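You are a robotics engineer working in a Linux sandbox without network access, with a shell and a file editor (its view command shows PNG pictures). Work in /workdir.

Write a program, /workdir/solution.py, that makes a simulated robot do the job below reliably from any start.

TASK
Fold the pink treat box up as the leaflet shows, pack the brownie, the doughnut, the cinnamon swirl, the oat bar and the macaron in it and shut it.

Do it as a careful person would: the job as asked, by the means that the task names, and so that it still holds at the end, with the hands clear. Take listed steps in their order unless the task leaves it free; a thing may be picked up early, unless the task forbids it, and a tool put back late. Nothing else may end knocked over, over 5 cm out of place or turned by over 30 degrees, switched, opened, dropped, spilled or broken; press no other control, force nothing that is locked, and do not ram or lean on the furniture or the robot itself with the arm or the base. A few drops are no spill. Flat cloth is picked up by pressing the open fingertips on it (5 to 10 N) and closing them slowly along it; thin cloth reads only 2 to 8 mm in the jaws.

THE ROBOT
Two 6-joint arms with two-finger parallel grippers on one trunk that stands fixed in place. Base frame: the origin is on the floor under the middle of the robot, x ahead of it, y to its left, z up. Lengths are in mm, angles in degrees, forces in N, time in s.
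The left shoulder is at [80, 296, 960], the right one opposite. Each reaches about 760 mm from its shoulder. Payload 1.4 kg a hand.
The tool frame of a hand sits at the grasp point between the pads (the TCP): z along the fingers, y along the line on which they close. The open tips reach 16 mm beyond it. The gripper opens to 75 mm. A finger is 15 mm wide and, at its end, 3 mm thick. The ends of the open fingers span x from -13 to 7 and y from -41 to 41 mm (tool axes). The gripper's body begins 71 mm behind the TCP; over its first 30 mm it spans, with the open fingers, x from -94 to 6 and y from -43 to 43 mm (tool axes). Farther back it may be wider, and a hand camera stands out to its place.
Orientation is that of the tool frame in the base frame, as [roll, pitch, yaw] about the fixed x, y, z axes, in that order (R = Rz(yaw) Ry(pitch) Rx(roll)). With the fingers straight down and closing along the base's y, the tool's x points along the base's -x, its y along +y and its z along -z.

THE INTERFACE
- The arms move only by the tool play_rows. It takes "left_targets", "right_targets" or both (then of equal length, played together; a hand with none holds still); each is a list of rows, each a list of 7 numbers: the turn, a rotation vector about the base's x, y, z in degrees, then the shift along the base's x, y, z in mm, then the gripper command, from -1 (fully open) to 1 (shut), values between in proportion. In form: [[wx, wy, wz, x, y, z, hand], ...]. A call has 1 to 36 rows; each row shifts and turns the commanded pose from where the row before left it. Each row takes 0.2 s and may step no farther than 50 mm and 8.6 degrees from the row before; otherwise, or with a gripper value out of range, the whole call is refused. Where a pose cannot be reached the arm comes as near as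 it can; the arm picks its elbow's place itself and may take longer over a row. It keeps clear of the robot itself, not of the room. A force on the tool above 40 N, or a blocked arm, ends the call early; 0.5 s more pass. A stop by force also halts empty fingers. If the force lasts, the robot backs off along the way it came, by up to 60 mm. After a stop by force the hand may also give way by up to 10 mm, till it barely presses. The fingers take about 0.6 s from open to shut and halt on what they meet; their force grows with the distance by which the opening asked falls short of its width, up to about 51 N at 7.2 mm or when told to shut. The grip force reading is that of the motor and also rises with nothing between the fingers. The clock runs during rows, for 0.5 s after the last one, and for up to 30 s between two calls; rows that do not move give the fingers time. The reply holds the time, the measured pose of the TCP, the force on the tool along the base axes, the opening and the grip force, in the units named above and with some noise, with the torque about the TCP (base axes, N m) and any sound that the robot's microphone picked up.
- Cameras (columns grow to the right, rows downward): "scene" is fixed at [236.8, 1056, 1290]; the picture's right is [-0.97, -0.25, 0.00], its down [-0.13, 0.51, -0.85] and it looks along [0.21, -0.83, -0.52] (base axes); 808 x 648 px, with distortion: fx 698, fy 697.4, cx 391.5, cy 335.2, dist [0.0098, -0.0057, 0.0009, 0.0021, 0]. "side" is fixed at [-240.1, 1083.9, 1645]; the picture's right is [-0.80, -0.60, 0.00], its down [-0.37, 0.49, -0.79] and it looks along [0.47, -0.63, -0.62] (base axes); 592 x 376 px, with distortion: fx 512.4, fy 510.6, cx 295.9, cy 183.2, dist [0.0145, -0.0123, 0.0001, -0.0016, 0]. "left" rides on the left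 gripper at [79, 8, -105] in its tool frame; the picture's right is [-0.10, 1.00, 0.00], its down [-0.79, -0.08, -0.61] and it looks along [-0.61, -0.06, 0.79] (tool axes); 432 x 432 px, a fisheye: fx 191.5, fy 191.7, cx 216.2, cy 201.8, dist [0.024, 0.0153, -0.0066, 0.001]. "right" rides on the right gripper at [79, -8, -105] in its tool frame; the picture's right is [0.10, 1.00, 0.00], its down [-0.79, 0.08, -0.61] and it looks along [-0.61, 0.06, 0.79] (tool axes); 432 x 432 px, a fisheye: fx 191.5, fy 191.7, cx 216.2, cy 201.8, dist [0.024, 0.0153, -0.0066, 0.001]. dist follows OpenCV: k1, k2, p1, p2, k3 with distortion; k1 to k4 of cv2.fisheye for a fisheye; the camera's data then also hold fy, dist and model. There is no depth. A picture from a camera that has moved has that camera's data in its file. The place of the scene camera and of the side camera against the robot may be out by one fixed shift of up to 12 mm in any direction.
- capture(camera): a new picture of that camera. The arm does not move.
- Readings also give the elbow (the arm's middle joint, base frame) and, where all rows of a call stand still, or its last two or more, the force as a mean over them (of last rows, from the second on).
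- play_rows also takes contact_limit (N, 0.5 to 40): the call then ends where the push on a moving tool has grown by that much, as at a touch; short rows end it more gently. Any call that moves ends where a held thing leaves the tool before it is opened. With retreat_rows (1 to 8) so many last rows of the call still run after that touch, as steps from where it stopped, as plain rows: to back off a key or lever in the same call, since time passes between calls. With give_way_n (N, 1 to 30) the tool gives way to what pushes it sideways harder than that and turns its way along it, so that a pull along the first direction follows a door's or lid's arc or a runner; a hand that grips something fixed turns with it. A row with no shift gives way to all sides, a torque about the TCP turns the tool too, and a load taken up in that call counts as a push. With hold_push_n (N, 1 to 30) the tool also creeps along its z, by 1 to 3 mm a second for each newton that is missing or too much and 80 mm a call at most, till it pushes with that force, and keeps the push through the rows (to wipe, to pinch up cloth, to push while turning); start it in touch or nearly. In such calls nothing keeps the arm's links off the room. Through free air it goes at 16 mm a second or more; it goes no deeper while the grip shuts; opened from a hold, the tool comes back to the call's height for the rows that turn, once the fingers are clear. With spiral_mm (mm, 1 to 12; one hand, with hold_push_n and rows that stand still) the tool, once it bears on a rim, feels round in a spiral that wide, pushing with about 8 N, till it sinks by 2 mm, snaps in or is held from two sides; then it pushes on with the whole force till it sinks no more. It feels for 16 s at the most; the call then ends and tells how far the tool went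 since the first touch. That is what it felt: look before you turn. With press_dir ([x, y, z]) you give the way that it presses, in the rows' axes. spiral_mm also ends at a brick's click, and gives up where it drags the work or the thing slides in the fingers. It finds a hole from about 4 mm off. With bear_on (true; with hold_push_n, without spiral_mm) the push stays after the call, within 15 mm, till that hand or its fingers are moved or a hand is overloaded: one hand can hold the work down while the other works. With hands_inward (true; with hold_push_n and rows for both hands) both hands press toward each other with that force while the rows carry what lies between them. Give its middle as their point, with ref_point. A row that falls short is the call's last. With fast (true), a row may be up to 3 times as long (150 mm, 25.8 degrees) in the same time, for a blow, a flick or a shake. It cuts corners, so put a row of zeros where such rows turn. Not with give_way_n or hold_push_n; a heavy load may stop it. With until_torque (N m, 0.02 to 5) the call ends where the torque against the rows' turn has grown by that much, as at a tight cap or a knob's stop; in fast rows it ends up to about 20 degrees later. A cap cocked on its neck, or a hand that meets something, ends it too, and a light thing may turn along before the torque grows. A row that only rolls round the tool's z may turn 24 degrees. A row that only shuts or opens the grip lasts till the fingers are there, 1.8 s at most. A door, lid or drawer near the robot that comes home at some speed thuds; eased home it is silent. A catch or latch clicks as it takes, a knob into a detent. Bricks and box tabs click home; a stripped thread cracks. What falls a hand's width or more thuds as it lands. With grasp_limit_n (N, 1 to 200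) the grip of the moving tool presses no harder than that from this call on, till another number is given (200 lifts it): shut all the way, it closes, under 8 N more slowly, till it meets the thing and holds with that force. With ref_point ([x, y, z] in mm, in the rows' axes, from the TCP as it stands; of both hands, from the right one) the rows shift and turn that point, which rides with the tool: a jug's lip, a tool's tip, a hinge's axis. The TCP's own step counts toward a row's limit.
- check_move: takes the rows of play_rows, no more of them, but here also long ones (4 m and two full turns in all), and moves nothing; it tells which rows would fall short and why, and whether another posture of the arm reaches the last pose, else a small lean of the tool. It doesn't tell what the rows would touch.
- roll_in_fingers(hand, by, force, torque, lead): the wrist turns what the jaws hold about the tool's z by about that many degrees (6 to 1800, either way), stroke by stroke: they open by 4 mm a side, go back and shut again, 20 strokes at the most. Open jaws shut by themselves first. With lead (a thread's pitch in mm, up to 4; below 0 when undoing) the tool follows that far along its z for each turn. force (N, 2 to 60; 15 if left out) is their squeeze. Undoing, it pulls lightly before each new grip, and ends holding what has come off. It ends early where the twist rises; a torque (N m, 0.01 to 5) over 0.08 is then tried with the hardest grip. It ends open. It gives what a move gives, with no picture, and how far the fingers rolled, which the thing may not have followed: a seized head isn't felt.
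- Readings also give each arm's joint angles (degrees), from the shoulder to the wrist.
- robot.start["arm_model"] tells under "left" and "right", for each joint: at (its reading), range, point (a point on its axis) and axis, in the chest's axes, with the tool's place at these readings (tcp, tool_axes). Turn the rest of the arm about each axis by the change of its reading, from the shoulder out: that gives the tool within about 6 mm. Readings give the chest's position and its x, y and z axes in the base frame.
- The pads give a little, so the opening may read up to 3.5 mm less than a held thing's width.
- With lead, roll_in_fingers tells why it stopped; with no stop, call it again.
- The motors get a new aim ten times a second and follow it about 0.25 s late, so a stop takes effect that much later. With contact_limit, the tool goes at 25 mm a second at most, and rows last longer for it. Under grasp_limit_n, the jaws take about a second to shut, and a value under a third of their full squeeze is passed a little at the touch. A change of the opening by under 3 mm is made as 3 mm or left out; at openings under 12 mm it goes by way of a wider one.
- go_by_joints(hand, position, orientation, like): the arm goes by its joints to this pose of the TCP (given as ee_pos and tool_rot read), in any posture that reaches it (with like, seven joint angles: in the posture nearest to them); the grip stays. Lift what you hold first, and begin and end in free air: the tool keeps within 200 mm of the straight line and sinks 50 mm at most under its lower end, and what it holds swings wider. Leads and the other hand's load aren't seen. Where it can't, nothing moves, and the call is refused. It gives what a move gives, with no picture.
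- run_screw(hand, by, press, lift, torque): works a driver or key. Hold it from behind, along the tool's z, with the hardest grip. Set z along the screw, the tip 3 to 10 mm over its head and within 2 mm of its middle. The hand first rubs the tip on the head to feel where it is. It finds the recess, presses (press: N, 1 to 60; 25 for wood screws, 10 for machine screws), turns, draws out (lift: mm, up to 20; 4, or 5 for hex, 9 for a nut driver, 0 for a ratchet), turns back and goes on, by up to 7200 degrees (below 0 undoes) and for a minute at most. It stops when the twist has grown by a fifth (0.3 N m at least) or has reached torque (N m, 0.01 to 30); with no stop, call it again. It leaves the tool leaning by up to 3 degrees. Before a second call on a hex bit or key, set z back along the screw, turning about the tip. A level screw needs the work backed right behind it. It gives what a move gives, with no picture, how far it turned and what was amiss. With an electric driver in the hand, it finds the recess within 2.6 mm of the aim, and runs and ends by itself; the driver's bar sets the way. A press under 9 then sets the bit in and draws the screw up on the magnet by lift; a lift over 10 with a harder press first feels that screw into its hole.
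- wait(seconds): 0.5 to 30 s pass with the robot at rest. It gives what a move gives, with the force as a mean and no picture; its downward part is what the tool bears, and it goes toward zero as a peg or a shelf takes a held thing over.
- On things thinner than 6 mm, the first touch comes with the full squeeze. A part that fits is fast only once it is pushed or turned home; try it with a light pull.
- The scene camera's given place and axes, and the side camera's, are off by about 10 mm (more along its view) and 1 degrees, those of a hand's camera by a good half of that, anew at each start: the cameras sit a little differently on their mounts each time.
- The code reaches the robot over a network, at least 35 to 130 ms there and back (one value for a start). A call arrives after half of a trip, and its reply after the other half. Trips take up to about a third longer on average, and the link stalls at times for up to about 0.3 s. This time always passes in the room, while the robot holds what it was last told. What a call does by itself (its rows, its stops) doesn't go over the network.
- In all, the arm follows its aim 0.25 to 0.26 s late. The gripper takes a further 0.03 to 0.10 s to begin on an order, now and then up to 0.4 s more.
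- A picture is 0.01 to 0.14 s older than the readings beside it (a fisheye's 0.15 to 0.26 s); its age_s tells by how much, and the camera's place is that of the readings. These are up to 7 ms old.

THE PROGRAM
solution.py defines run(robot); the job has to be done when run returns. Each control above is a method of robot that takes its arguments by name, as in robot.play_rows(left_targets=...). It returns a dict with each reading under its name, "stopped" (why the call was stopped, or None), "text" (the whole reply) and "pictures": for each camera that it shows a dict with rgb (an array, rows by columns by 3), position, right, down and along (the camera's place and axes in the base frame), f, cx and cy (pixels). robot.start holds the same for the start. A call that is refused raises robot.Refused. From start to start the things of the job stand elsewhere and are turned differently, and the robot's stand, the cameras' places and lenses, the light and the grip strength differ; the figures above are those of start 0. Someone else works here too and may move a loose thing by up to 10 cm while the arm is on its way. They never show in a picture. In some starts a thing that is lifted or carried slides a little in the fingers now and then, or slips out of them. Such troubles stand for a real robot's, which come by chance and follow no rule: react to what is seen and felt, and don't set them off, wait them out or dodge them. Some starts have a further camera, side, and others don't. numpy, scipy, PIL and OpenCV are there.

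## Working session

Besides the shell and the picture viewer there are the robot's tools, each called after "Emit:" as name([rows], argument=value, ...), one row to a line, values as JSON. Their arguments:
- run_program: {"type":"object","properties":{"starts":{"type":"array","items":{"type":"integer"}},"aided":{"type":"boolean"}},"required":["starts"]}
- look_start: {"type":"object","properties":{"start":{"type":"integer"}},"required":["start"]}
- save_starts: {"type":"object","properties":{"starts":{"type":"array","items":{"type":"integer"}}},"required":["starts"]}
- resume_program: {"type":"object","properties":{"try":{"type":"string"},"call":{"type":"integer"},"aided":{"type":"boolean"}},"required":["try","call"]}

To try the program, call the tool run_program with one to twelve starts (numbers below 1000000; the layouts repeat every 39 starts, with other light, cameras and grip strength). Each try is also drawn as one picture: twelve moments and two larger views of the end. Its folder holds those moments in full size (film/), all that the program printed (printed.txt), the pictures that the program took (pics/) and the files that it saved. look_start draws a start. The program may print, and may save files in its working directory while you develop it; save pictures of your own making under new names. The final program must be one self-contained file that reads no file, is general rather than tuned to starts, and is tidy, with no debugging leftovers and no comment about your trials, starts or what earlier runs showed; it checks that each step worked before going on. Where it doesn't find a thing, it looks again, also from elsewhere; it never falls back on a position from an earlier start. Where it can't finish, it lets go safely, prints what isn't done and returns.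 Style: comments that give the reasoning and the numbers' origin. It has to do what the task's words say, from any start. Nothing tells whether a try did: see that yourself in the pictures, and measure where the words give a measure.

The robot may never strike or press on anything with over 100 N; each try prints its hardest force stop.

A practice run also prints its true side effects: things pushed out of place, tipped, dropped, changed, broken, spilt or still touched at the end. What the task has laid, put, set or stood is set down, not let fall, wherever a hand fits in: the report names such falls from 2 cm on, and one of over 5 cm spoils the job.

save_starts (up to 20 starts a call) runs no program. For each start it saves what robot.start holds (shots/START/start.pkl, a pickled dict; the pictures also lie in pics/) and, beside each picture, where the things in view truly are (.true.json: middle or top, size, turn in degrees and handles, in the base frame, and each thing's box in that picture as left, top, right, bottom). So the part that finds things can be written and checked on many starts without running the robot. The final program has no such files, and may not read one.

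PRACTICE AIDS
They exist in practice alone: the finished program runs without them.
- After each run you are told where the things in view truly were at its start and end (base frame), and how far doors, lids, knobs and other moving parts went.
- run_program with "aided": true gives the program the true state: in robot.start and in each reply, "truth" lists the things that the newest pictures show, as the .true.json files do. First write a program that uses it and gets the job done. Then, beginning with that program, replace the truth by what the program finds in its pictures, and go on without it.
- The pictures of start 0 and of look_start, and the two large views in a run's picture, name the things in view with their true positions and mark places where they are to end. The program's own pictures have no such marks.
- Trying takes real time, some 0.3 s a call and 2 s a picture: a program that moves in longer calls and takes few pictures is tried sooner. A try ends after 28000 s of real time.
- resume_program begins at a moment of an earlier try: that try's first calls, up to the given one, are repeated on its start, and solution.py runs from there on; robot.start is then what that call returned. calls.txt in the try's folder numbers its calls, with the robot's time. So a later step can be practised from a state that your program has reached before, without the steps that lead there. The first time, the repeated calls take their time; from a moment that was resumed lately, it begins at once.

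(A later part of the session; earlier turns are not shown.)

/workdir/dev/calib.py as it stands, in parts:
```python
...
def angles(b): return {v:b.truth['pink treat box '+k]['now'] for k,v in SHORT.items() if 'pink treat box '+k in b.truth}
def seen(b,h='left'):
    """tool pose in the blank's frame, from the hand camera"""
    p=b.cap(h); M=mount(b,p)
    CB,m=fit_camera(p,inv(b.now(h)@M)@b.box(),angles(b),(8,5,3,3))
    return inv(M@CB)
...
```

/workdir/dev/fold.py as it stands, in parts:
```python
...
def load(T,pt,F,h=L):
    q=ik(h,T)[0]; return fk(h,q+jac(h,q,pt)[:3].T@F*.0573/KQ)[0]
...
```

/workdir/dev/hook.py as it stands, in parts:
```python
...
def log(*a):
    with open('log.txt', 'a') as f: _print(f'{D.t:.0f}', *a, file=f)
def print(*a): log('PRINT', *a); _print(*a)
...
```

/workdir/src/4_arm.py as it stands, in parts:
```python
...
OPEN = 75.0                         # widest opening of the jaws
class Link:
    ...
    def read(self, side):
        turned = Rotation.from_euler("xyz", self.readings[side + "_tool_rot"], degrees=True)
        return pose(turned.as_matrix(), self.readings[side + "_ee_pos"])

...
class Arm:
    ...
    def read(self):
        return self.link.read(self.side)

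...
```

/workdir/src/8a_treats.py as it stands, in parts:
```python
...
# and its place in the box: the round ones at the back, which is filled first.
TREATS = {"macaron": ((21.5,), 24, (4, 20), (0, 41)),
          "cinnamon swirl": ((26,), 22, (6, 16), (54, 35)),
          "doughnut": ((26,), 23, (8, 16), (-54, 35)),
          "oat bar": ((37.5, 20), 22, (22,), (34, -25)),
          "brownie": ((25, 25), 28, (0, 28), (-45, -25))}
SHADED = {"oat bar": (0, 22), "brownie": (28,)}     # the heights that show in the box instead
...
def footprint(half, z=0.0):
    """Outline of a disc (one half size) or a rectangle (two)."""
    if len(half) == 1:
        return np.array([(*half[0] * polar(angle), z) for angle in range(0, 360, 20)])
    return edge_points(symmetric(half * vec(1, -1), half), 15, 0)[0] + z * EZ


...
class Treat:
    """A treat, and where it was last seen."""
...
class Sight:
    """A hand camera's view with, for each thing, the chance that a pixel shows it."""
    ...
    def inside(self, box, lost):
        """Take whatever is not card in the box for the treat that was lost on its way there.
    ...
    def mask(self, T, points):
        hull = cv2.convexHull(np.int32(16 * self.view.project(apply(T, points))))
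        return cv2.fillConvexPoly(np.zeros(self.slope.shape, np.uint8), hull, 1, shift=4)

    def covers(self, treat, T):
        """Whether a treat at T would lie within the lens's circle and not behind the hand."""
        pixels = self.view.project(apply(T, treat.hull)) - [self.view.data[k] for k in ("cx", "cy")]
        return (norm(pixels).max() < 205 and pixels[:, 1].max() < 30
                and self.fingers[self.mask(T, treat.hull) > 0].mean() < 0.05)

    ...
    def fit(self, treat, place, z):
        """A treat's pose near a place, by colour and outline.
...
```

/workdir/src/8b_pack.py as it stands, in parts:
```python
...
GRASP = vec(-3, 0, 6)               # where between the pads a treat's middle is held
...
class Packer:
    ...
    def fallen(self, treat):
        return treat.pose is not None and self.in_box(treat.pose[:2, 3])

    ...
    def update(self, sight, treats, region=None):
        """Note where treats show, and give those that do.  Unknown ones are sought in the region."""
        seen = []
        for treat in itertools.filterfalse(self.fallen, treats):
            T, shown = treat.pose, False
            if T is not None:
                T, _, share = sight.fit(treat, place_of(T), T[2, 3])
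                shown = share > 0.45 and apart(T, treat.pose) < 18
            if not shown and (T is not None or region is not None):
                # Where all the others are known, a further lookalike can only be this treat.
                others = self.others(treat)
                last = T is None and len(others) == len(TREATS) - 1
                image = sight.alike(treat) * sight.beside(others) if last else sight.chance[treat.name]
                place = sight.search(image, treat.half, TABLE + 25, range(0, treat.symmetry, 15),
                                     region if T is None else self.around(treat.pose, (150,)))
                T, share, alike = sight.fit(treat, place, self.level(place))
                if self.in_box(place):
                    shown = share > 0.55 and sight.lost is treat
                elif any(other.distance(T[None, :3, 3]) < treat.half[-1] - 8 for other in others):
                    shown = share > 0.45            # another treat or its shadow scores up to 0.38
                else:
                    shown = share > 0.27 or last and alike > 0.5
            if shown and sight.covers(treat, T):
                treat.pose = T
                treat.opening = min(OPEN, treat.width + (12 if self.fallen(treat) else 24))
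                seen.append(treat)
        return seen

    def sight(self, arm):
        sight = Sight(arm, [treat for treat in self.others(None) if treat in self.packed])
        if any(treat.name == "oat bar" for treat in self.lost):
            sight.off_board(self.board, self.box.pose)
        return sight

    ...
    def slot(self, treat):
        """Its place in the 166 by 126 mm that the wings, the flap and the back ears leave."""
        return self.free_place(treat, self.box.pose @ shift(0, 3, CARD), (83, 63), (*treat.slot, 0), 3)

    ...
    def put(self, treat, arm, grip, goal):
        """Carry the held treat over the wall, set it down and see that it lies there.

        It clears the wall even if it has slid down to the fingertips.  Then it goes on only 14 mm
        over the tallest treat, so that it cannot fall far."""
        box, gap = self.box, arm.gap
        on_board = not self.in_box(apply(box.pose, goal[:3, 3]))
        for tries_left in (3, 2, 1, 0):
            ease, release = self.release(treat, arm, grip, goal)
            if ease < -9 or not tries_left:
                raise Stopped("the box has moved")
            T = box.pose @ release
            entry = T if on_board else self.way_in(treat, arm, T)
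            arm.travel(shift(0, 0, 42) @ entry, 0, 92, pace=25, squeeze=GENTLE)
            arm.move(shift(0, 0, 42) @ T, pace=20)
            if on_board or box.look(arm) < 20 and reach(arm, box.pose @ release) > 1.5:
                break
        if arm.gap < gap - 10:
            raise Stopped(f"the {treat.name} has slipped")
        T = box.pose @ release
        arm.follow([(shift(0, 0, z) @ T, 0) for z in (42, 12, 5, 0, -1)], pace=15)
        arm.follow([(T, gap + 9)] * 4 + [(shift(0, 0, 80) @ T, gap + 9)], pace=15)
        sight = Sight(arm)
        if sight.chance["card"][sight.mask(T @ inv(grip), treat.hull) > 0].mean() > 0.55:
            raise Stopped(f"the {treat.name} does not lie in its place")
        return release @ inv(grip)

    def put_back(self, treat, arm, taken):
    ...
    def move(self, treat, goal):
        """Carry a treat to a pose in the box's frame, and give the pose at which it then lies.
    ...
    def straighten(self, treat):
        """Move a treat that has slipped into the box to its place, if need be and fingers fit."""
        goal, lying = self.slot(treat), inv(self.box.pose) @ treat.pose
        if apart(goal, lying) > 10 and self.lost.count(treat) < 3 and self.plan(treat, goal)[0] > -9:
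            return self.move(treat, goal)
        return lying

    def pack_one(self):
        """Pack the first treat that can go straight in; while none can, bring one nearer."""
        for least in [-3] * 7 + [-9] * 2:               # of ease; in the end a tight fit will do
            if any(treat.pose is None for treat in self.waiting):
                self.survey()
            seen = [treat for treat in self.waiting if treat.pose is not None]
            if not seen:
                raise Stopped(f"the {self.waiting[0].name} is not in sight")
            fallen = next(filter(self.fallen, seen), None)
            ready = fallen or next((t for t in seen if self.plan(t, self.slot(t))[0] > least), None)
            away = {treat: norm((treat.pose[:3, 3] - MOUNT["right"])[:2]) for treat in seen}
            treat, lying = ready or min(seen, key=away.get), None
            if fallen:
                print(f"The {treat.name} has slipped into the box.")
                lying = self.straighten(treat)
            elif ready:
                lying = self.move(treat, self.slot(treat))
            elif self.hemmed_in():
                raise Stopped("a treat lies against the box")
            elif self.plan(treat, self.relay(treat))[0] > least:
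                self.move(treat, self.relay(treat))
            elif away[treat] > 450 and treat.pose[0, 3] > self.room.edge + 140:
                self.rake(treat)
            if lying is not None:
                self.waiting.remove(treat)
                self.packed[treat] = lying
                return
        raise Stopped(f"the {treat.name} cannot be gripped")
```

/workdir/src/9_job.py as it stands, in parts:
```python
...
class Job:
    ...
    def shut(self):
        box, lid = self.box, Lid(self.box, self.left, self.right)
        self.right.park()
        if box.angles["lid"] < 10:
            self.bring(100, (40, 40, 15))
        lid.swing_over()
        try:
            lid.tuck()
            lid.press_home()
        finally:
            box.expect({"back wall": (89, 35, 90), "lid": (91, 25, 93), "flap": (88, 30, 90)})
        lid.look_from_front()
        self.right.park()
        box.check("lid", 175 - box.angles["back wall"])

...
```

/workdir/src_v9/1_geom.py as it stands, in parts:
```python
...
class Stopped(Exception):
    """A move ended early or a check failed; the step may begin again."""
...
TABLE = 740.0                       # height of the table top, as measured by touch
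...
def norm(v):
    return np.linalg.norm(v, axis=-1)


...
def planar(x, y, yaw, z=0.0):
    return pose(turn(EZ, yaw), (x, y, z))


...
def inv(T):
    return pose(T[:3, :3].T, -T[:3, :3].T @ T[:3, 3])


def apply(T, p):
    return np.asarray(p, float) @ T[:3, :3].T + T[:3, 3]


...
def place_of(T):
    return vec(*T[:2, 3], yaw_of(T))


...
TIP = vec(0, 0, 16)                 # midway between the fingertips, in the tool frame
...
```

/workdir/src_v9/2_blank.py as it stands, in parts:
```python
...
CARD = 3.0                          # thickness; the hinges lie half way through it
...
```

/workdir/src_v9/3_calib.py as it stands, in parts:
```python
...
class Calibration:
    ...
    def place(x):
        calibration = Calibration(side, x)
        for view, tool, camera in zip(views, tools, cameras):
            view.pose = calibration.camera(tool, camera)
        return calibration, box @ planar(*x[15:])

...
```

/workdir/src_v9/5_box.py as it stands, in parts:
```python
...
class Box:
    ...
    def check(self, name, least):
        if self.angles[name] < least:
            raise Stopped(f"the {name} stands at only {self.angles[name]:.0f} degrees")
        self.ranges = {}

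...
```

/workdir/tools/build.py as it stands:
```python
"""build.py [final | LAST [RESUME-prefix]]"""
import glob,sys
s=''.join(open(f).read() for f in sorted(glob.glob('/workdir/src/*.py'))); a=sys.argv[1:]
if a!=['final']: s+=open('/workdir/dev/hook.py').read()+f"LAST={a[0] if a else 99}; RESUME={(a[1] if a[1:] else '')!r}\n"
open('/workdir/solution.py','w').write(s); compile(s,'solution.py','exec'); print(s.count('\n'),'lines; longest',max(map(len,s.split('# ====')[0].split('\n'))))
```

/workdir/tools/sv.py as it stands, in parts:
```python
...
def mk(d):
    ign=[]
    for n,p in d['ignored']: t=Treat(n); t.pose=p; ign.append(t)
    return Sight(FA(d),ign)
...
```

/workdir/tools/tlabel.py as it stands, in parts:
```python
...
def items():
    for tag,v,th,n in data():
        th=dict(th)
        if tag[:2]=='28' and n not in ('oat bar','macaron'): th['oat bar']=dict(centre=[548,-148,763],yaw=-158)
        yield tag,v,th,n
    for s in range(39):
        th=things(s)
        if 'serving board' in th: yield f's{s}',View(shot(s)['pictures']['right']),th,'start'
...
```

```bash
cd /workdir; for s in 3 27 9; do grep -E "DONE pack|PRINT" runs/129_start$s/log.txt | sed 's/RS=.*FL=[0-9]*//' | cut -c1-200; echo; done; sed -n 1,60p src/2_blank.py
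```

```text
1085 PRINT pack treat 1 of 5: TEST drop at -108
1135 PRINT pack treat 1 of 5: the macaron is not between the fingers
1230 DONE pack treat 1 of 5  388,103,0 m(3,56,15/-2)
1276 DONE pack treat 2 of 5  388,103,0 m(2,55,15/-2) c(60,36,14/156)
1303 PRINT pack treat 3 of 5: right arm: stopped in row 10 (right hand): the held thing left the tool; the commanded pose is now the measured one
1358 DONE pack treat 3 of 5  390,105,-0 m(2,55,15/-2) c(60,36,14/156) d(-58,36,14/-134)
1385 PRINT pack treat 4 of 5: TEST drop at -104
1435 DONE pack treat 4 of 5  387,106,-0 m(2,56,15/-2) c(60,36,14/157) d(-58,36,14/-134) b(-46,-16,17/-181)
1501 DONE pack treat 5 of 5  387,152,1 m(2,55,15/-1) c(60,37,14/157) d(-58,35,14/-133) o(50,-24,14/178) b(-45,-17,17/-180)

1119 PRINT pack treat 1 of 5: right arm: stopped in row 1 (right hand): the held thing left the tool; the commanded pose is now the measured one
1170 DONE pack treat 1 of 5  385,108,-1 m(0,50,15/-46)
1200 PRINT pack treat 2 of 5: TEST drop at -30
1226 PRINT The cinnamon swirl has slipped into the box.
1260 DONE pack treat 2 of 5  387,106,-1 m(0,50,15/-46) c(55,38,14/-118)
1296 DONE pack treat 3 of 5  388,106,-0 m(0,50,15/-46) c(55,38,14/-118) d(-51,41,14/-76)
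1325 PRINT pack treat 4 of 5: TEST drop at -104
1375 DONE pack treat 4 of 5  388,102,-1 m(0,50,15/-46) c(55,38,14/-118) d(-51,41,14/-76) b(-47,-22,17/0)
1436 DONE pack treat 5 of 5  383,144,1 m(-0,50,15/-47) c(56,37,14/-119) d(-51,41,14/-77) o(49,-21,14/0) b(-47,-21,17/-1)
1548 PRINT shut the lid: the lid stands at only 80 degrees

1121 PRINT pack treat 1 of 5: TEST drop at -30
1148 PRINT The macaron has slipped into the box.
1182 DONE pack treat 1 of 5  415,105,0 m(0,48,15/-14)
1220 DONE pack treat 2 of 5  416,108,-1 m(0,48,15/-14) c(58,42,14/-32)
1257 DONE pack treat 3 of 5  416,104,-1 m(0,48,15/-14) c(58,42,14/-32) d(-50,39,14/-86)
1287 PRINT pack treat 4 of 5: TEST drop at -115
1343 DONE pack treat 4 of 5  415,106,-1 m(0,48,15/-14) c(58,42,14/-32) d(-50,39,14/-86) b(-47,-17,17/-89)
1357 PRINT pack treat 5 of 5: right arm: stopped in row 28 (right hand): the held thing left the tool; the commanded pose is now the measured one
1428 PRINT pack treat 5 of 5: the oat bar is not between the fingers
1469 PRINT pack treat 5 of 5: the oat bar is not between the fingers
1517 DONE pack treat 5 of 5  414,100,1 m(15,51,15/-22) c(68,44,14/-36) d(-38,46,14/-92) o(42,-21,14/1) b(-37,-9,17/-96)

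# ------------------------------------------------------------------------------ the blank

# The blank's frame has its origin on the table under the middle of the base, x toward the right
# side and y toward the lid.  The outlines are measured in pictures of the flat blank.
CARD = 3.0                          # thickness; the hinges lie half way through it


def mirrored(outline, sx=-1, sy=1):
    return [(sx * x, sy * y) for x, y in outline[::sx * sy]]


def symmetric(*half):
    return list(half) + mirrored(half)


SIDE = [(96.5, -75.7), (150, -75.7), (150, 75.7), (96.5, 75.7)]
EAR = [(99.5, 75.7), (148.5, 75.7), (148.5, 117.5), (139, 136), (99.5, 136)]
WING = [(92, 138), (103.5, 141), (114.6, 150.5), (125.8, 166.5), (137, 189), (137, 256.5),
        (92, 272.3)]
PANELS = {  # name: parent, a point of the hinge, the bearing in which the panel leaves it, outline
    "base": (None, None, None, symmetric((96.5, -79), (96.5, 79))),
    "right side": ("base", (96.5, 0), 0, SIDE),
    "left side": ("base", (-96.5, 0), 180, mirrored(SIDE)),
    "right back ear": ("right side", (124, 75.7), 90, EAR),
    "left back ear": ("left side", (-124, 75.7), 90, mirrored(EAR)),
    "right front ear": ("right side", (124, -75.7), -90, mirrored(EAR, 1, -1)),
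    "left front ear": ("left side", (-124, -75.7), -90, mirrored(EAR, -1, -1)),
    "front wall": ("base", (0, -79), -90, symmetric((98, -132.3), (98, -79))),
    "wall top": ("front wall", (0, -132.3), -90, symmetric((93, -139), (93, -132.3))),
    "inner wall": ("wall top", (0, -139), -90, symmetric(
        (36, -190.5), (38, -193), (68, -193), (70, -190.5), (90.5, -190.5), (93, -139))),
    "back wall": ("base", (0, 79), 90, symmetric((96.5, 79), (96.5, 132.2))),
    "lid": ("back wall", (0, 132.2), 90, symmetric((92, 132.2), (92, 280))),
    "right wing": ("lid", (92, 215), 0, WING),
    "left wing": ("lid", (-92, 215), 180, mirrored(WING)),
    "flap": ("lid", (0, 280), 90, symmetric((87, 280), (75, 324))),
}
FLAT = dict.fromkeys(PANELS, 0.0)


def panel_poses(angles):
    """For each panel, the pose that takes its flat outline to its folded place."""
    poses = {"base": np.eye(4)}
    for name, (parent, point, leaves, _) in PANELS.items():
        if parent:
            R, on_hinge = turn(vec(*polar(leaves - 90), 0), angles[name]), vec(*point, CARD / 2)
            poses[name] = poses[parent] @ pose(R, on_hinge - R @ on_hinge)
    return poses


def edge_points(outline, spacing, phase):
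    """Points along a counter-clockwise outline, and the outward normals there."""
    corners, points, normals = np.array(outline, float), [], []
    for a, edge in zip(corners, np.roll(corners, -1, 0) - corners):
        count = max(1, round(norm(edge) / spacing))
        points += [(*(a + edge * (i + phase) / count), 0) for i in range(count)]
        normals += [vec(edge[1], -edge[0], 0) / norm(edge)] * count
    return np.array(points), np.array(normals)
```

```bash
cd /workdir; awk '$2=="=="{on=($3==19)} on' runs/129_start27/log.txt | tail -22 | cut -c1-170; sed -n 45,260p src/8a_treats.py
```

```text
1395   m l bring+20 p96,-0,33 e-0,-0,1 F-2,1,0 g2.4/26 | 396,103,0
1398   m l carry+4 p94,46,32 e-1,-3,0 F2,-3,4 g2.4/27 | 394,145,1
1400   m l bring+22 p96,0,72 e-1,0,-3 F1,1,-1 g40.5/0 | 394,145,1
1402   look l bring+23 #116 d4 n135 a0.98 z1.5 err -8.8,0.5,0.7
1407   t l go+4 p25,-156,75 e-2,1,-1 F1,0,-0 g75.1/0 | 394,145,1
1408   m l aim+7 p25,-156,75 e-1,0,-1 F-1,1,-1 g75.1/0 | 394,145,1
1409   treats c897 o-20,-3,0/0(+0.59)
1410   m l aim+7 p19,-153,41 e-0,-1,2 F0,1,1 g75.1/0 | 394,145,1
1412   treats c900 o-25,-2,0/-0(+0.52)
1414   m l pick+2 p14,-151,8 e1,1,2 F-1,0,0 g64.0/0 | 394,145,1
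1417   m l pick+3 p14,-151,7 e1,0,1 F-2,2,-0 g37.8/6 | 394,145,1
1418   m l pick+4 p14,-152,7 e1,-0,1 F-1,1,0 g37.8/6 | 394,145,1
1419   m l pick+7 p13,-150,18 e-0,2,-3 F-0,-0,-2 g37.8/6 | 394,145,1
1420   m l pick+8 p13,-150,18 e-0,1,-3 F0,-1,-1 g37.8/6 | 394,145,1
1422   m l pick+7 p13,-152,84 e0,-1,-2 F0,1,-3 g37.8/6 | 394,145,1
1422   m l pick+8 p13,-152,84 e0,-1,-2 F1,0,-1 g37.8/7 | 394,145,1
1428   t l put+13 p12,-23,49 e-1,-1,-2 F2,-1,-2 g37.8/6 | 394,145,1
1428   m l put+14 p35,-22,52 e0,-0,1 F-4,1,-0 g37.8/5 | 394,145,1
1430   look l put+15 #117 d3 n61 a0.98 z0.0 err -11.3,-0.7,0.0
1432   m l put+20 p34,-22,10 e-1,-0,1 F-1,1,1 g37.8/6 | 394,145,1
1434   m l put+21 p34,-22,86 e-1,-0,-3 F-0,0,-0 g46.7/0 | 394,145,1
1436 DONE pack treat 5 of 5 RS=90 LS=89 RBE=88 LBE=87 RFE=90 LFE=90 FW=90 WT=88 IW=91 BW=26 RW=99 LW=97 FL=45 383,144,1 m(-0,50,15/-47) c(56,37,14/-119) d(-51,41,14/-77) 
    """Least signed distance of points from a block, given how far each lies beyond its faces."""
    return (norm(beyond.clip(0)) + beyond.max(axis=-1).clip(None, 0)).min(axis=-1)


@functools.cache
def finger(gap, side):
    """Points on one finger in the tool frame; it widens toward the hand's body."""
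    return np.array([(x, side * (gap / 2 + y), 16 - up)
                     for up in range(0, 89, 8) for y in (0, finger_thickness(up))
                     for x in np.linspace(7, -np.interp(up, (0, 25, 45, 60, 70),
                                                        (12, 26, 42, 62, 94)), 5)])


class Treat:
    """A treat, and where it was last seen."""

    def __init__(self, name):
        self.half, self.height, coloured, self.slot = TREATS[name]
        self.name, self.width, self.pose = name, 2 * self.half[-1], None
        self.opening = OPEN                         # of the jaws, as they come down to it
        # The blurred rim does not count for its colour.
        self.hull, self.shaded = (np.concatenate([footprint(0.93 * vec(*self.half), z) for z in zs])
                                  for zs in (coloured, SHADED.get(name, coloured)))
        self.symmetry = 15 if len(self.half) == 1 else 90 if np.ptp(self.half) == 0 else 180
        self.turns = np.array([planar(0, 0, yaw) for yaw in range(0, 360, self.symmetry)])

    def distance(self, points):
        p = apply(inv(self.pose), points)
        across = np.abs(p[..., :2]) if len(self.half) == 2 else norm(p[..., None, :2])
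        return distance(np.concatenate([across - self.half, p[..., 2:] - self.height], axis=-1))


class Sight:
    """A hand camera's view with, for each thing, the chance that a pixel shows it."""

    def __init__(self, arm, ignored=()):
        self.view = view = arm.view()
        self.lost = None
        light = np.log(view.rgb.sum(axis=2))
        colour = cv2.GaussianBlur(np.dstack([view.red, view.blue, light]), (0, 0), 1)
        self.slope = np.hypot(*map(norm, np.gradient(colour, axis=(0, 1))))
        grain = cv2.medianBlur(np.uint8(np.minimum(1000 * self.slope, 255)), 9)
        colour = np.dstack([colour, np.log(np.float32(grain) + 5)])
        # The oat bar differs from the board by less than the light on the board varies, so each
        # pixel is compared with the plain wood around it.
        self.wood = wood = (view.blue < -0.45) & (np.abs(view.red) < 0.13)
        colour -= np.median(colour[wood], axis=0) if wood.sum() > 8000 else (0, -0.7, 0.6, 3)
        for limits in ((0.12, 0.25, 0.5, 0.4), (0.04, 0.09, 0.2, 0.4)):
            plain = np.float32((np.abs(colour) < limits).all(axis=2))
            colour -= (cv2.blur(colour * plain[..., None], (121, 121))
                       / (cv2.blur(plain, (121, 121)) + 0.03)[..., None])
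        odds = {}
        for name, mean, spread in COLOURS:              # Student's t with 8 degrees of freedom
            squares = np.float32(((colour - mean) / spread) ** 2).sum(axis=2)
            odds[name] = odds.get(name, 0) + (1 + squares / 8) ** -6 / float(np.prod(spread))
        self.fingers = sum(self.mask(arm.now, finger(arm.gap, side)) for side in (1, -1))
        self.clear = self.beside(ignored)
        self.chance = {name: self.clear * odds[name] / sum(odds.values()) for name in odds}

    def beside(self, treats):
        """The pixels that show neither the fingers nor one of these treats."""
        hidden = self.fingers + sum(self.mask(t.pose, np.r_[t.hull, t.shaded]) for t in treats)
        return cv2.dilate(hidden, np.ones((5, 5))) == 0

    def alike(self, treat):
        return self.chance[treat.name] + self.chance.get(LOOKALIKE.get(treat.name), 0)

    def off_board(self, board, box):
        """With no wood around it the oat bar passes for wood itself, and nothing else does
        between the board and the box."""
        between = self.mask(np.eye(4), np.r_[apply(board, footprint(BOARD)),
                                             apply(box, footprint((120, 100)))])
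        wood = self.chance["board"] * (between > self.mask(board, footprint(BOARD + 10, 6)))
        self.chance["oat bar"] += wood
        self.chance["board"] -= wood

    def inside(self, box, lost):
        """Take whatever is not card in the box for the treat that was lost on its way there.

        In that shade the treats look much alike, but all are greener than the card."""
        rim = np.int32(self.view.project(apply(box @ shift(0, 8, 0), footprint((92, 80), 54))))
        within = cv2.fillPoly(np.zeros(self.clear.shape, np.uint8), [rim], 1) * self.clear > 0
        tint = cv2.GaussianBlur(self.view.red + self.view.blue, (0, 0), 1)[within]
        food = soft_step((-0.16 - tint) / 0.04)
        for name, chance in self.chance.items():
            chance[within] = {lost.name: food, "card": 1 - food}.get(name, 0)
        self.lost = lost
        return self

    def mask(self, T, points):
        hull = cv2.convexHull(np.int32(16 * self.view.project(apply(T, points))))
        return cv2.fillConvexPoly(np.zeros(self.slope.shape, np.uint8), hull, 1, shift=4)

    def covers(self, treat, T):
        """Whether a treat at T would lie within the lens's circle and not behind the hand."""
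        pixels = self.view.project(apply(T, treat.hull)) - [self.view.data[k] for k in ("cx", "cy")]
        return (norm(pixels).max() < 205 and pixels[:, 1].max() < 30
                and self.fingers[self.mask(T, treat.hull) > 0].mean() < 0.05)

    def search(self, image, half, height, yaws, region):
        """(x, y, yaw) at which a footprint covers the most of an image within a region."""
        image = np.float32(image * self.mask(shift(0, 0, height), region * (1, 1, 0)))
        return match([self.view], [image], height, 4, [footprint(half)], yaws)[0]

    def fit(self, treat, place, z):
        """A treat's pose near a place, by colour and outline.

        Also gives the shares of its outline that show it, and it or its lookalike."""
        hull = treat.shaded if np.isclose(z, TABLE + CARD) else treat.hull
        own, alike = self.chance[treat.name], self.alike(treat)
        inside = alike - 0.4 * (sum(self.chance.values()) - self.chance["robot"])
        outline = 10 * self.slope.clip(0, 0.08) - 0.5

        def score(place):
            mask = self.mask(planar(*place, z), hull)
            rim = cv2.morphologyEx(mask, cv2.MORPH_GRADIENT, np.ones((3, 3)))
            return inside[mask > 0].sum() + outline[rim > 0].sum()

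        T = planar(*climb(score, place, (4, 4, 6 * (len(treat.half) - 1)), 4)[0], z)
        mask = self.mask(T, hull) > 0
        return T, *(image[mask].sum() / (mask.sum() + 100) for image in (own, alike))
```

```bash
cd /workdir; cat > tools/slots.py <<'E'
import glob,re,sys,numpy as np
rows={k:[] for k in 'mcdob'}
for f in sorted(glob.glob('/workdir/runs/*/log.txt')):
    n=int(f.split('/')[-2].split('_')[0])
    if n<int(sys.argv[1]): continue
    L=[l for l in open(f) if 'DONE pack treat 5' in l]
    if not L: continue
    for k,x,y,z,w in re.findall(r'([mcdob])\((-?\d+),(-?\d+),(-?\d+)/(-?\d+)\)',L[-1]): rows[k].append((int(x),int(y),int(z),int(w),n))
for k,v in rows.items():
    v=np.array(v); print(k,len(v),'x',np.percentile(v[:,0],[0,10,50,90,100]),'y',np.percentile(v[:,1],[0,10,50,90,100]),'z',v[:,2].max())
E
python3 tools/slots.py 90; grep -h "DONE pack treat 5" runs/{9,1[0-9]}[0-9]_*/log.txt | wc -l
```

```text
m 69 x [-8.  -2.   1.   2.2 15. ] y [24. 43. 46. 50. 55.] z 15
c 69 x [43.  47.8 55.  60.  68. ] y [31. 34. 39. 41. 44.] z 14
d 69 x [-58. -54. -51. -48. -38.] y [21. 37. 40. 42. 46.] z 14
o 69 x [27.  33.  37.  43.2 50. ] y [-24.  -22.2 -21.  -20.  -19. ] z 14
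b 68 x [-47. -46. -44. -43. -37.] y [-33.  -21.  -19.  -16.7  -9. ] z 17
55grep: runs/9[0-9]_*/log.txt: No such file or directory
```

```bash
cd /workdir; ls -t tools | head -30; grep -l "sights.pkl" tools/* | head; for f in $(ls -t $(grep -l "sights.pkl" tools/*) | head -2); do echo "### $f"; cat $f; done; ls runs/1[0-9][0-9]_*/sights.pkl | wc -l; nproc
```

```text
slots.py
leans.py
slips.py
sv.py
pics.py
tput.py
ttrack.py
names.py
ts.py
sights.py
tplan.py
tcal.py
tang.py
strokes.py
teval.py
tfit.py
tv.py
tlabel.py
lg
ed.py
show.py
lib.py
build.py
lg.sh
last.sh
fitbody.py
chk.py
kq.py
layouts.py
top.py
tools/sights.py
tools/slips.py
tools/sv.py
tools/ts.py
### tools/slips.py
exec(open('/workdir/tools/lib.py').read())
import os
# for each pick in aided runs: the hand's lean, the grip's height and whether it slipped
rows=[]
for d in sorted(glob.glob('/workdir/runs/1[0-2]*')):
    if not (os.path.exists(d+'/sights.pkl') and os.path.exists(d+'/log.txt')): continue
    S=pickle.load(open(d+'/sights.pkl','rb')); L=open(d+'/log.txt').read().split('\n')
    for i,l in enumerate(L):
        if ' pick+2 ' not in l: continue
        t=int(l.split()[0]); tr=[x for x in L[max(0,i-4):i] if 'treats c' in x]
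        if not tr: continue
        m=re.search(r'treats c\d+ (\w)(-?\d+),(-?\d+),(-?\d+)',tr[-1])
        if not m: continue
        s=max((s for s in S if s['t']<=t+.5),key=lambda s:s['t'],default=None)
        if s is None: continue
        name=[n for n in TREATS if n[0]==m[1]][0]; now=s['now']
        lean=np.degrees(np.arccos(-now[2,2])); g=re.search(r'g([\d.]+)/',L[i+2]); ez=re.search(r' e(-?\d+),(-?\d+),(-?\d+)',L[i+1])
        nxt=L[i+1:i+12]; k=[j for j,x in enumerate(nxt) if 'put' in x or 'PRINT' in x]
        slip=bool(k) and ('put_back' in nxt[k[0]] or 'PRINT' in nxt[k[0]])
        err=vec(int(m[2]),int(m[3]),0); xd=now[:3,0]*(1,1,0); xd/=norm(xd)
        tru=s['truth'].get(name,{}).get('centre',(0,0,0))
        rows.append((name,round(lean),int(ez[3]) if ez else 0,round(err@xd),float(g[1]) if g else 0,slip,os.path.basename(d),t,l.split()[2],round(norm((vec(*tru)-MOUNT['right'])[:2]))))
import collections
for n in TREATS:
    c=collections.defaultdict(lambda:[0,0])
    for r in rows:
        if r[0]==n: c[int(round(r[1]/7.5)*7.5)][r[5]]+=1
    print(n,dict(sorted(c.items())))
for r in rows:
    if r[5]: print(r)
print('---')
for r in rows:
    if not r[5] and r[0][0] in 'cd' and r[1]>18: print(r)
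### tools/sv.py
import pickle,sys,cv2,numpy as np
exec(open('/workdir/solution.py').read().split('# ====')[0])
class FA:
    def __init__(s,d):
        s.now,s.gap=d['now'],d['gap']; s.v=View({**d['data'],'rgb':cv2.imdecode(d['png'],1)},True); s.v.pose=d['pose']
    def view(s): return s.v
def mk(d):
    ign=[]
    for n,p in d['ignored']: t=Treat(n); t.pose=p; ign.append(t)
    return Sight(FA(d),ign)
COL={'brownie':(0,0,128),'doughnut':(255,0,255),'cinnamon swirl':(0,0,255),'oat bar':(0,255,255),'macaron':(0,255,0),'board':(60,90,120),'table':(40,80,40),'card':(200,170,255),'robot':(30,30,30),'unknown':(255,255,255)}
if __name__=='__main__':
    S=pickle.load(open(f'/workdir/runs/{sys.argv[1]}/sights.pkl','rb')); rows=[]
    for t in map(float,sys.argv[2].split(',')):
        d=min(S,key=lambda d:abs(d['t']-t)); s=mk(d)
        cm=np.uint8(sum(s.chance[n][...,None]*COL[n] for n in COL))
        rows.append(np.vstack([cv2.imdecode(d['png'],1)[:230,:,::-1],cm[:230]]))
        g=d['truth'].get('oat bar'); m=s.mask(planar(g['centre'][0]-10,g['centre'][1],g['yaw'],749),Treat('oat bar').hull)>0
        print(t,{n:round(float(c[m].mean()),2) for n,c in s.chance.items() if c[m].mean()>.03})
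    cv2.imwrite('/workdir/out/a.png',np.hstack(rows))
35
2
```

```bash
cd /workdir; cat src/4_arm.py
```

```text
# ------------------------------------------------------------------------- moving the arms

OPEN = 75.0                         # widest opening of the jaws


class Link:
    """The robot, with its newest readings and the sounds heard so far."""

    def __init__(self, robot):
        self.robot, self.readings, self.sounds = robot, robot.start, ""
        self.food = False                           # whether treats may lie in or over the box
        self.lose_commands()

    def read(self, side):
        turned = Rotation.from_euler("xyz", self.readings[side + "_tool_rot"], degrees=True)
        return pose(turned.as_matrix(), self.readings[side + "_ee_pos"])

    def lose_commands(self):
        """After a stop both arms are commanded to where they are, give or take some millimetres."""
        self.commands, self.adrift = {side: self.read(side) for side in MOUNT}, set(MOUNT)

    def call(self, control, **arguments):
        try:
            reply = getattr(self.robot, control)(**arguments)
        except self.robot.Refused as refusal:
            raise Stopped(str(refusal)) from refusal
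        if "left_ee_pos" in reply:
            self.readings = reply
        self.sounds += str(reply.get("heard", ""))
        return reply

    def capture(self, camera):
        return View(self.call("capture", camera=camera)["pictures"][camera], self.food)

    def wait(self, seconds):
        self.call("wait", seconds=seconds)


class Arm:
    """One arm, moved in true poses by way of its calibration."""

    def __init__(self, link, side):
        self.link, self.side, self.calibration = link, side, Calibration(side)
        self.target, self.opening = self.now, self.gap

    def reading(self, name):
        return self.link.readings[f"{self.side}_{name}"]

    @property
    def read(self):
        return self.link.read(self.side)

    @property
    def now(self):
        return self.calibration.true(self.read)

    @property
    def gap(self):
        return self.reading("finger_gap")

    @property
    def pressing(self):
        """How hard the hand presses down."""
        return self.reading("ft_force")[2]

    def margin(self, T):
        """Positive where the arm can take a pose: the degrees left, with 2 mm counting as one."""
        q, stretch = solve(self.side, shift(*-self.calibration.foot) @ T)
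        q = q - self.calibration.offsets
        return min(*(q - JOINT_MIN), *(JOINT_MAX - q), stretch / 2,
                   trunk_clearance(self.side, forward(self.side, q)) / 2)

    def trim(self, asked, wanted):
        """The next push to ask for: near the trunk the arm is up to twice as stiff as reckoned."""
        return np.clip(asked + np.clip(0.6 * (wanted - self.pressing), -8, 9), -6, wanted + 7)

    def view(self):
        self.link.wait(0.5)                         # a picture is older than the readings beside it
        view = self.link.capture(self.side)
        view.pose = self.calibration.camera(self.read, view.pose)
        return view

    def rows_to(self, target, opening, pace, twirl):
        """The rows that take the commanded pose to a true pose.

        Near full stretch the elbow has to turn much faster, and would set the hand swinging."""
        def remaining():
            return np.r_[rotvec(goal @ inv(command)), (goal - command)[:3, 3]]

        self.target, self.opening = target, opening
        command, goal = self.link.commands[self.side], self.calibration.read(target)
        elbow = abs(joints(self.side, goal)[2] - joints(self.side, command)[2])
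        count = max(1, norm(remaining()[:3]) / twirl, max(norm(remaining()[3:]), 3 * elbow) / pace)
        for left in range(int(np.ceil(count)), 0, -1):
            row = np.round(remaining() / left, 1)           # as the robot rounds them
            command[:] = pose(turn(row[:3]) @ command[:3, :3], command[:3, 3] + row[3:])
            yield np.r_[row, np.clip(1 - 2 * opening / OPEN, -1, 1)].tolist()

    def follow(self, way, pace=25.0, twirl=7.0, squeeze=None):
        """Go through (pose, opening) pairs, by at most pace mm and twirl degrees a row."""
        legs, rows = zip(*[(leg, row) for leg, stop in enumerate(way)
                           for row in self.rows_to(*stop, pace, twirl)])
        limit, gap = {"grasp_limit_n": squeeze} if squeeze else {}, self.gap
        for i in range(0, len(rows), 36):
            reply = self.link.call("play_rows", **{self.side + "_targets": list(rows[i:i + 36])},
                                   **limit)
            why = reply["stopped"] or next((reply[k] for k in reply if "out of reach" in k), None)
            if why:
                self.link.lose_commands()
                # What only yields or slides in the jaws counts as lost too.  The opening tells
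                # whether it is: at once for a treat, and in check_grip for card.
                eased = re.search(r"row (\d+).*held thing left", why)
                if not eased or self.link.food and abs(self.gap - gap) > 2:
                    raise Stopped(f"{self.side} arm: {why}")
                return self.follow(way[legs[:i + int(eased[1])][-1]:], pace, twirl)

    def move(self, target, opening=None, rows=1, **options):
        """Go to a pose, and stay there for the rest of the rows."""
        self.follow([(target, self.opening if opening is None else opening)] * rows, **options)

    def check_grip(self, what, least, most):
        """Wait until the jaws have come to rest, and see that they hold something that thick."""
        for _ in range(6):
            before = self.gap
            self.move(self.target)
            if abs(self.gap - before) < 0.4:
                break
        if not least < self.gap < most:
            raise Stopped(f"the {what} is not between the fingers")

    def above(self, T, height):
        """The pose with the tips over T's at that height, as upright as the reach allows."""
        tips = np.maximum(apply(T, TIP), (-np.inf, -np.inf, TABLE + height))
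        upright = Rotation.align_vectors([-EZ], [T[:3, 2]])[0].as_matrix() @ T[:3, :3]
        outward = bearing(tips - MOUNT[self.side])
        options = [tool_at(hanging(yaw, lean, outward) @ DOWN @ upright, tips)
                   for lean in range(0, 61, 5) for yaw in (0, -8, 8, -16, 16, -30, 30)]
        return max(options, key=lambda option: min(9, self.margin(option)))

    def travel(self, target, opening, height=80, pace=45, squeeze=200):
        """Up to a height over the table, across and down to the target."""
        stations = [self.now, self.above(self.now, height), self.above(target, height), target]
        way = []
        for leg, (a, b) in enumerate(zip(stations, stations[1:])):
            # Turning joint by joint never crosses a limit; the tips are kept on their line.
            qa, qb = joints(self.side, a), joints(self.side, b)
            for k in np.linspace(0, 1, int(np.abs(qb - qa).max() / 7.5) + 2)[1:]:
                T = forward(self.side, qa + k * (qb - qa))
                off = apply((1 - k) * a + k * b - T, TIP)
                T = shift(*(np.maximum(off, 0) * EZ if leg == 1 else off)) @ T
                short = 10 - trunk_clearance(self.side, self.calibration.read(T))
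                way.append((shift(np.clip(short, 0, 40) * (k < 1), 0, 0) @ T,
                            opening if leg else self.opening))
        self.follow(way, pace, 8.3, squeeze)

    def park(self):
        """Out of the way of the other arm and of the cameras."""
        rest = vec(320, 440, 950) if self.side == "left" else vec(300, -400, 930)
        if norm(apply(self.now, TIP) - rest) > 30:
            self.travel(tool_at(hanging(), rest), OPEN, 150)

    def anchor(self):
        """In free air, make the commanded pose known again: rows only ever add to it.

        A stop shifts it, and so may a long, hard push."""
        if self.side in self.link.adrift or norm((self.now - self.target)[:3, 3]) > 3:
            here = self.calibration.read(self.now)
            angles = Rotation.from_matrix(here[:3, :3]).as_euler("xyz", degrees=True)
            self.link.call("go_by_joints", hand=self.side, position=here[:3, 3].tolist(),
                           orientation=angles.tolist(), like=self.reading("joint angles"))
            self.link.commands[self.side] = here
            self.link.adrift.discard(self.side)

    def withdraw(self):
        """Let go, back out along the fingers and move away from the other hand."""
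        aside = shift(0, np.sign(MOUNT[self.side][1] - self.now[1, 3]) * 70, 0)
        for _ in range(3):
            with suppress(Stopped):
                if apply(self.now, TIP)[2] < TABLE + 110:
                    gap = min(OPEN, self.gap + 25) if self.gap > 1 else 0   # wider, they bend walls
                    self.move(self.now @ shift(0, 0, -4), gap, rows=3, squeeze=200)
                    self.move(shift(0, 0, 25) @ self.now @ shift(0, 0, -45), pace=12)
                self.move(self.above(aside @ self.now, 130))
                return self.anchor()
            with suppress(Stopped):
                self.anchor()
```

```bash
cd /workdir; python3 tools/build.py 99; cat > tools/inbox.py <<'E'
exec(open('/workdir/tools/sv.py').read().split("if __name__")[0])
import glob,os
rows=[]; ims=[]
for r in sorted(glob.glob('/workdir/runs/1[0-9][0-9]_*/sights.pkl')):
    S=pickle.load(open(r,'rb')); done={}
    for d in S:
        if not d['truth'] or d['ignored'] or d['gap']>70: continue
        B=d['box']; p=apply(inv(B)@d['now'],TIP)
        if not (abs(p[0])<90 and abs(p[1])<75 and 70<p[2]<100): continue
        b=d['truth']['pink treat box']; TB=planar(*b['centre'][:2],b['yaw'],TABLE)
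        loc={n:inv(TB)@planar(*d['truth'][n]['centre'][:2],d['truth'][n]['yaw'],TABLE+CARD) for n in TREATS if n in d['truth']}
        n=min(loc,key=lambda n:norm(loc[n][:2,3]-p[:2]))
        if norm(loc[n][:2,3]-p[:2])>30: continue
        t=Treat(n); guess=planar(*apply(inv(B)@d['now'],GRASP)[:2],0,CARD)
        d['ignored']=[(k,B@v) for k,v in done.items() if k!=n]; done[n]=guess
        s=mk(d).inside(B,t)
        T,share,_=s.fit(t,place_of(B@guess),TABLE+CARD); L=inv(B)@T
        e=(L-loc[n])[:2,3]; g=(guess-loc[n])[:2,3]
        rows.append((n,*e,*g,share,s.covers(t,T)))
        if norm(e)>7 or norm(g)>9: print(r.split('/')[-2],round(d['t']),n,'true',loc[n][:2,3],'fit err',e,'guess err',g,round(share,2),s.covers(t,T))
        if n=='oat bar' and len(ims)<8:
            im=cv2.imdecode(d['png'],1)[...,::-1].copy(); m=s.mask(T,t.shaded); cv2.drawContours(im,cv2.findContours(m,0,2)[0],-1,(0,255,0)); ims.append(im[40:300,70:370])
for n in TREATS:
    v=np.array([r[1:] for r in rows if r[0]==n],float); print(n,len(v),'mean',np.round(v.mean(0),1).tolist(),'sd',np.round(v.std(0),1).tolist())
cv2.imwrite('/workdir/out/a.png',np.vstack([np.hstack(ims[:4]),np.hstack(ims[4:8])]))
E
time python3 tools/inbox.py
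```

```text
2328 lines; longest 103
120_start211 1023 cinnamon swirl true [47.5389268  26.83375558] fit err [2.24906774 5.94735679] guess err [5.65196694 9.0570637 ] 0.88 True
120_start211 1070 doughnut true [-46.72599505  41.1907925 ] fit err [ 1.74624218 -1.60564432] guess err [-9.18359729 -7.7325203 ] 0.86 True
121_start211 1167 oat bar true [ 43.34249902 -19.24650043] fit err [-1.04766169 -0.82404188] guess err [-9.51442006 -2.96039455] 0.96 True
122_start211 1074 doughnut true [-47.70839034  40.1734924 ] fit err [1.76279394 0.0982675 ] guess err [-8.16020167 -6.02824523] 0.84 True
122_start211 1173 oat bar true [ 46. -21.] fit err [-0.41791057 -0.39113714] guess err [-11.41668191  -0.55554262] 0.96 True
125_start1 1315 doughnut true [-52.72508122  41.08607806] fit err [ 9.36207338 -2.73492709] guess err [-3.60586973 -6.35189423] 0.66 True
125_start13 1214 cinnamon swirl true [45.47387475 41.43822771] fit err [3.25304632 2.18810639] guess err [ 9.19016734 -3.87412043] 0.86 True
125_start13 1252 doughnut true [-49.60785181  40.75611659] fit err [ 4.72499607 -2.20474871] guess err [-6.92286305 -6.84989434] 0.76 True
125_start3 1354 doughnut true [-49.  42.] fit err [ 6.51875294 -0.75917757] guess err [-6.90807541 -6.92118052] 0.74 True
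127_start13 1284 cinnamon swirl true [51.63797149 36.10429199] fit err [ 7.88767377 -1.04718765] guess err [1.93461442 2.04491267] 0.85 True
127_start13 1363 doughnut true [-54.29352698  40.95379016] fit err [10.66491804 -1.75601283] guess err [-2.14860742 -5.88681968] 0.72 True
127_start22 1496 cinnamon swirl true [59.29276545 41.04105219] fit err [-1.8203994  -4.00252988] guess err [-7.7896218  -6.09259783] 0.87 True
127_start22 1532 doughnut true [-48.72569044  41.15588769] fit err [ 3.41631093 -2.45838338] guess err [-7.53089451 -6.60068866] 0.75 True
127_start9 1916 doughnut true [38. 34.] fit err [ 8.04858819 -1.57965187] guess err [16.22108773  4.18318174] 0.91 True
127_start9 2015 cinnamon swirl true [ 35. -31.] fit err [-17.40898578  11.86613909] guess err [-0.38562055  8.48161011] 0.94 True
128_start13 1276 macaron true [-1.51102801 28.03064028] fit err [-2.57291944  0.48814361] guess err [ 1.022546   15.46554753] 0.94 True
128_start13 1309 cinnamon swirl true [44.70884725 40.22584962] fit err [7.58878848 1.31154291] guess err [ 9.07982072 -0.6951516 ] 0.82 True
128_start13 1346 doughnut true [-51.3114363   39.90158525] fit err [ 6.45768774 -3.15402677] guess err [-4.57568363 -4.96087938] 0.77 True
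128_start34 1339 doughnut true [-49.  41.] fit err [ 0.83103063 -1.04611063] guess err [-7.16034753 -6.05987919] 0.85 True
128_start5 1460 cinnamon swirl true [57.29307006 41.00614738] fit err [-1.03900826 -4.30034388] guess err [-5.51518282 -7.33577816] 0.88 True
128_start9 1609 cinnamon swirl true [64.30945633 40.12846653] fit err [-1.77076782 -1.99094313] guess err [-10.73962414  -4.12626893] 0.85 True
128_start9 1645 doughnut true [-51.72523352  41.10353047] fit err [ 6.93144916 -1.8659238 ] guess err [-5.01094068 -7.0020045 ] 0.7 True
129_start27 1436 oat bar true [ 48.64348893 -20.85212182] fit err [ 0.52373179 -1.54016789] guess err [-14.98280695  -1.75755295] 0.96 True
129_start3 1230 macaron true [ 2.97703015 55.95656612] fit err [-0.43325547 -0.16537283] guess err [ -2.44762424 -12.16296919] 0.93 True
129_start3 1358 doughnut true [-58.38017979  36.02436131] fit err [11.31245953  1.15311426] guess err [ 2.31918909 -0.87693173] 0.65 True
129_start3 1501 oat bar true [ 49.59097941 -23.86911731] fit err [-1.49110735 -0.72984117] guess err [-16.99026729  -0.56846842] 0.95 True
129_start30 1253 doughnut true [-53.72492891  41.06862566] fit err [ 8.13687664 -2.57538002] guess err [-2.81297698 -7.684265  ] 0.72 True
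129_start30 1393 oat bar true [ 45. -23.] fit err [1.73247455 0.01863505] guess err [-12.26788218  -0.47127448] 0.96 True
macaron 27 mean [-0.2, 0.3, -0.1, -2.0, 0.9, 1.0] sd [1.4, 2.0, 1.7, 4.4, 0.0, 0.0]
cinnamon swirl 25 mean [-0.8, 0.3, -1.8, -1.6, 0.9, 1.0] sd [4.6, 3.9, 5.0, 4.1, 0.0, 0.0]
doughnut 25 mean [4.4, -1.4, -3.7, -4.8, 0.8, 1.0] sd [3.7, 1.2, 4.8, 3.1, 0.1, 0.0]
oat bar 23 mean [-0.8, -1.1, -6.2, -1.4, 1.0, 1.0] sd [1.1, 1.0, 4.8, 0.9, 0.0, 0.0]
brownie 25 mean [0.2, -0.6, 0.2, -3.3, 0.7, 1.0] sd [1.3, 1.8, 1.5, 2.6, 0.1, 0.0]
real	0m22.703s
user	0m20.680s
sys	0m1.470s
```

View /workdir/out/a.png

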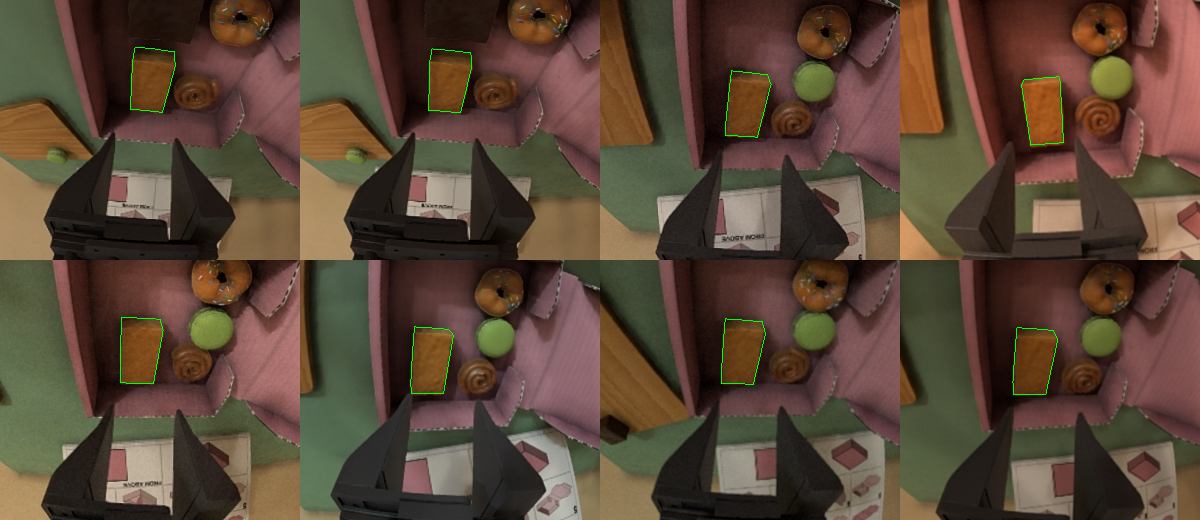

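```bash
cd /workdir; grep -h "look r look_from_front" runs/1[01][0-9]_*/log.txt runs/12*/log.txt | grep -o "BW=.*LID=[0-9()]*" | sort | uniq -c | sort -k3 | awk '{printf "%s:%s,%s  ", $1,$2,$3}'; echo; grep -h "press_home+2" runs/1[01][0-9]_*/log.txt runs/12*/log.txt | awk '{print $7}' | sed 's/.*,//' | sort -n | uniq -c | tr '\n' ' '; grep -n "def apart" -A6 src/1_geom.py
```

```text
1:BW=50(45),LID=50(53)  1:BW=93(87),LID=80(81)  1:BW=97(87),LID=83(81)  3:BW=91(88),LID=89(93)  1:BW=90(89),LID=90(92)  1:BW=91(89),LID=90(92)  5:BW=90(88),LID=90(93)  1:BW=90(88),LID=91(93)  1:BW=92(88),LID=91(93)  6:BW=89(88),LID=91(93)  1:BW=89(88),LID=91(94)  1:BW=88(88),LID=92(92)  1:BW=88(89),LID=92(92)  1:BW=88(89),LID=92(93)  1:BW=88(90),LID=92(93)  1:BW=91(88),LID=92(93)  1:BW=92(88),LID=92(93)  2:BW=90(88),LID=92(93)  3:BW=89(88),LID=92(93)  5:BW=88(88),LID=92(93)  1:BW=89(88),LID=92(94)  1:BW=90(88),LID=92(94)  1:BW=92(88),LID=92(94)  1:BW=94(88),LID=92(94)  2:BW=91(88),LID=92(94)  3:BW=88(88),LID=92(94)  1:BW=87(88),LID=93(93)  1:BW=91(88),LID=93(93)  5:BW=87(88),LID=93(94)  1:BW=86(88),LID=94(94)  
     11 1      23 2      16 3       1 4       1 10       1 17       1 21       1 24 101:def apart(a, b):
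102-    """Distance between two poses, seen from above."""
103-    return norm((a - b)[:2, 3])
104-
105-
106-def climb(score, x, steps, levels):
107-    """Maximise a score that has no derivative: pattern search with halving steps."""
```

```bash
cd /workdir; cp -r src src_v10; python3 - <<'E'
def rep(f,a,b):
    s=open(f).read(); assert s.count(a)==1,(f,a,s.count(a)); open(f,'w').write(s.replace(a,b))
P='src/8b_pack.py'
rep(P,'''                treat.pose = T
                treat.opening = min(OPEN, treat.width + (12 if self.fallen(treat) else 24))
                seen.append(treat)
        return seen
''','''                self.note(treat, T)
                seen.append(treat)
        return seen

    def note(self, treat, T):
        treat.pose = T
        treat.opening = min(OPEN, treat.width + (12 if self.fallen(treat) else 24))
''')
rep(P,'''        sight = Sight(arm)
        if sight.chance["card"][sight.mask(T @ inv(grip), treat.hull) > 0].mean() > 0.55:
            raise Stopped(f"the {treat.name} does not lie in its place")
        return release @ inv(grip)
''','''        sight, T = self.sight(arm), T @ inv(grip)
        if sight.chance["card"][sight.mask(T, treat.hull) > 0].mean() > 0.55:
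            raise Stopped(f"the {treat.name} does not lie in its place")
        if len(treat.half) == 2 and not on_board:   # it may have been gripped off its middle
            T = sight.inside(box.pose, treat).fit(treat, place_of(T), TABLE + CARD)[0]
        return inv(box.pose) @ T
''')
rep(P,'''        """Move a treat that has slipped into the box to its place, if need be and fingers fit."""
''','''        """Move a treat that lies amiss in the box to its place, if need be and fingers fit."""
''')
rep(P,'''            if fallen:
                print(f"The {treat.name} has slipped into the box.")
                lying = self.straighten(treat)
            elif ready:
                lying = self.move(treat, self.slot(treat))
''','''            if fallen:
                print(f"The {treat.name} lies in the box, but not in its place.")
                lying = self.straighten(treat)
            elif ready:
                lying = self.move(treat, self.slot(treat))
                if lying is not None and np.abs(apply(lying, footprint(treat.half))[:, 0]).max() > 83:
                    self.note(treat, self.box.pose @ lying)     # a wing would come down on it
                    continue
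''')
T='src/8a_treats.py'
rep(T,'(0, 41))','(-1, 41))'); rep(T,'(54, 35))','(52, 35))'); rep(T,'(-54, 35))','(-55, 35))'); rep(T,'(34, -25))','(29, -25))'); rep(T,'(-45, -25))','(-47, -25))')
rep('src/9_job.py','box.check("lid", 175 - box.angles["back wall"])','box.check("lid", 176 - min(90, box.angles["back wall"]))')
E
grep -n "def inside" -A4 src/8a_treats.py; grep -n "def match" -B1 -A22 src/2_blank.py | head -5
```

```text
121:    def inside(self, box, lost):
122-        """Take whatever is not card in the box for the treat that was lost on its way there.
123-
124-        In that shade the treats look much alike, but all are greener than the card."""
125-        rim = np.int32(self.view.project(apply(box @ shift(0, 8, 0), footprint((92, 80), 54))))
171-
172:    def match_outline(self, box, angles, reach):
173-        """Pair the model's silhouette with the picture's.
174-
175-        Gives points by panel, and for each the pixel found and the normal there."""
```

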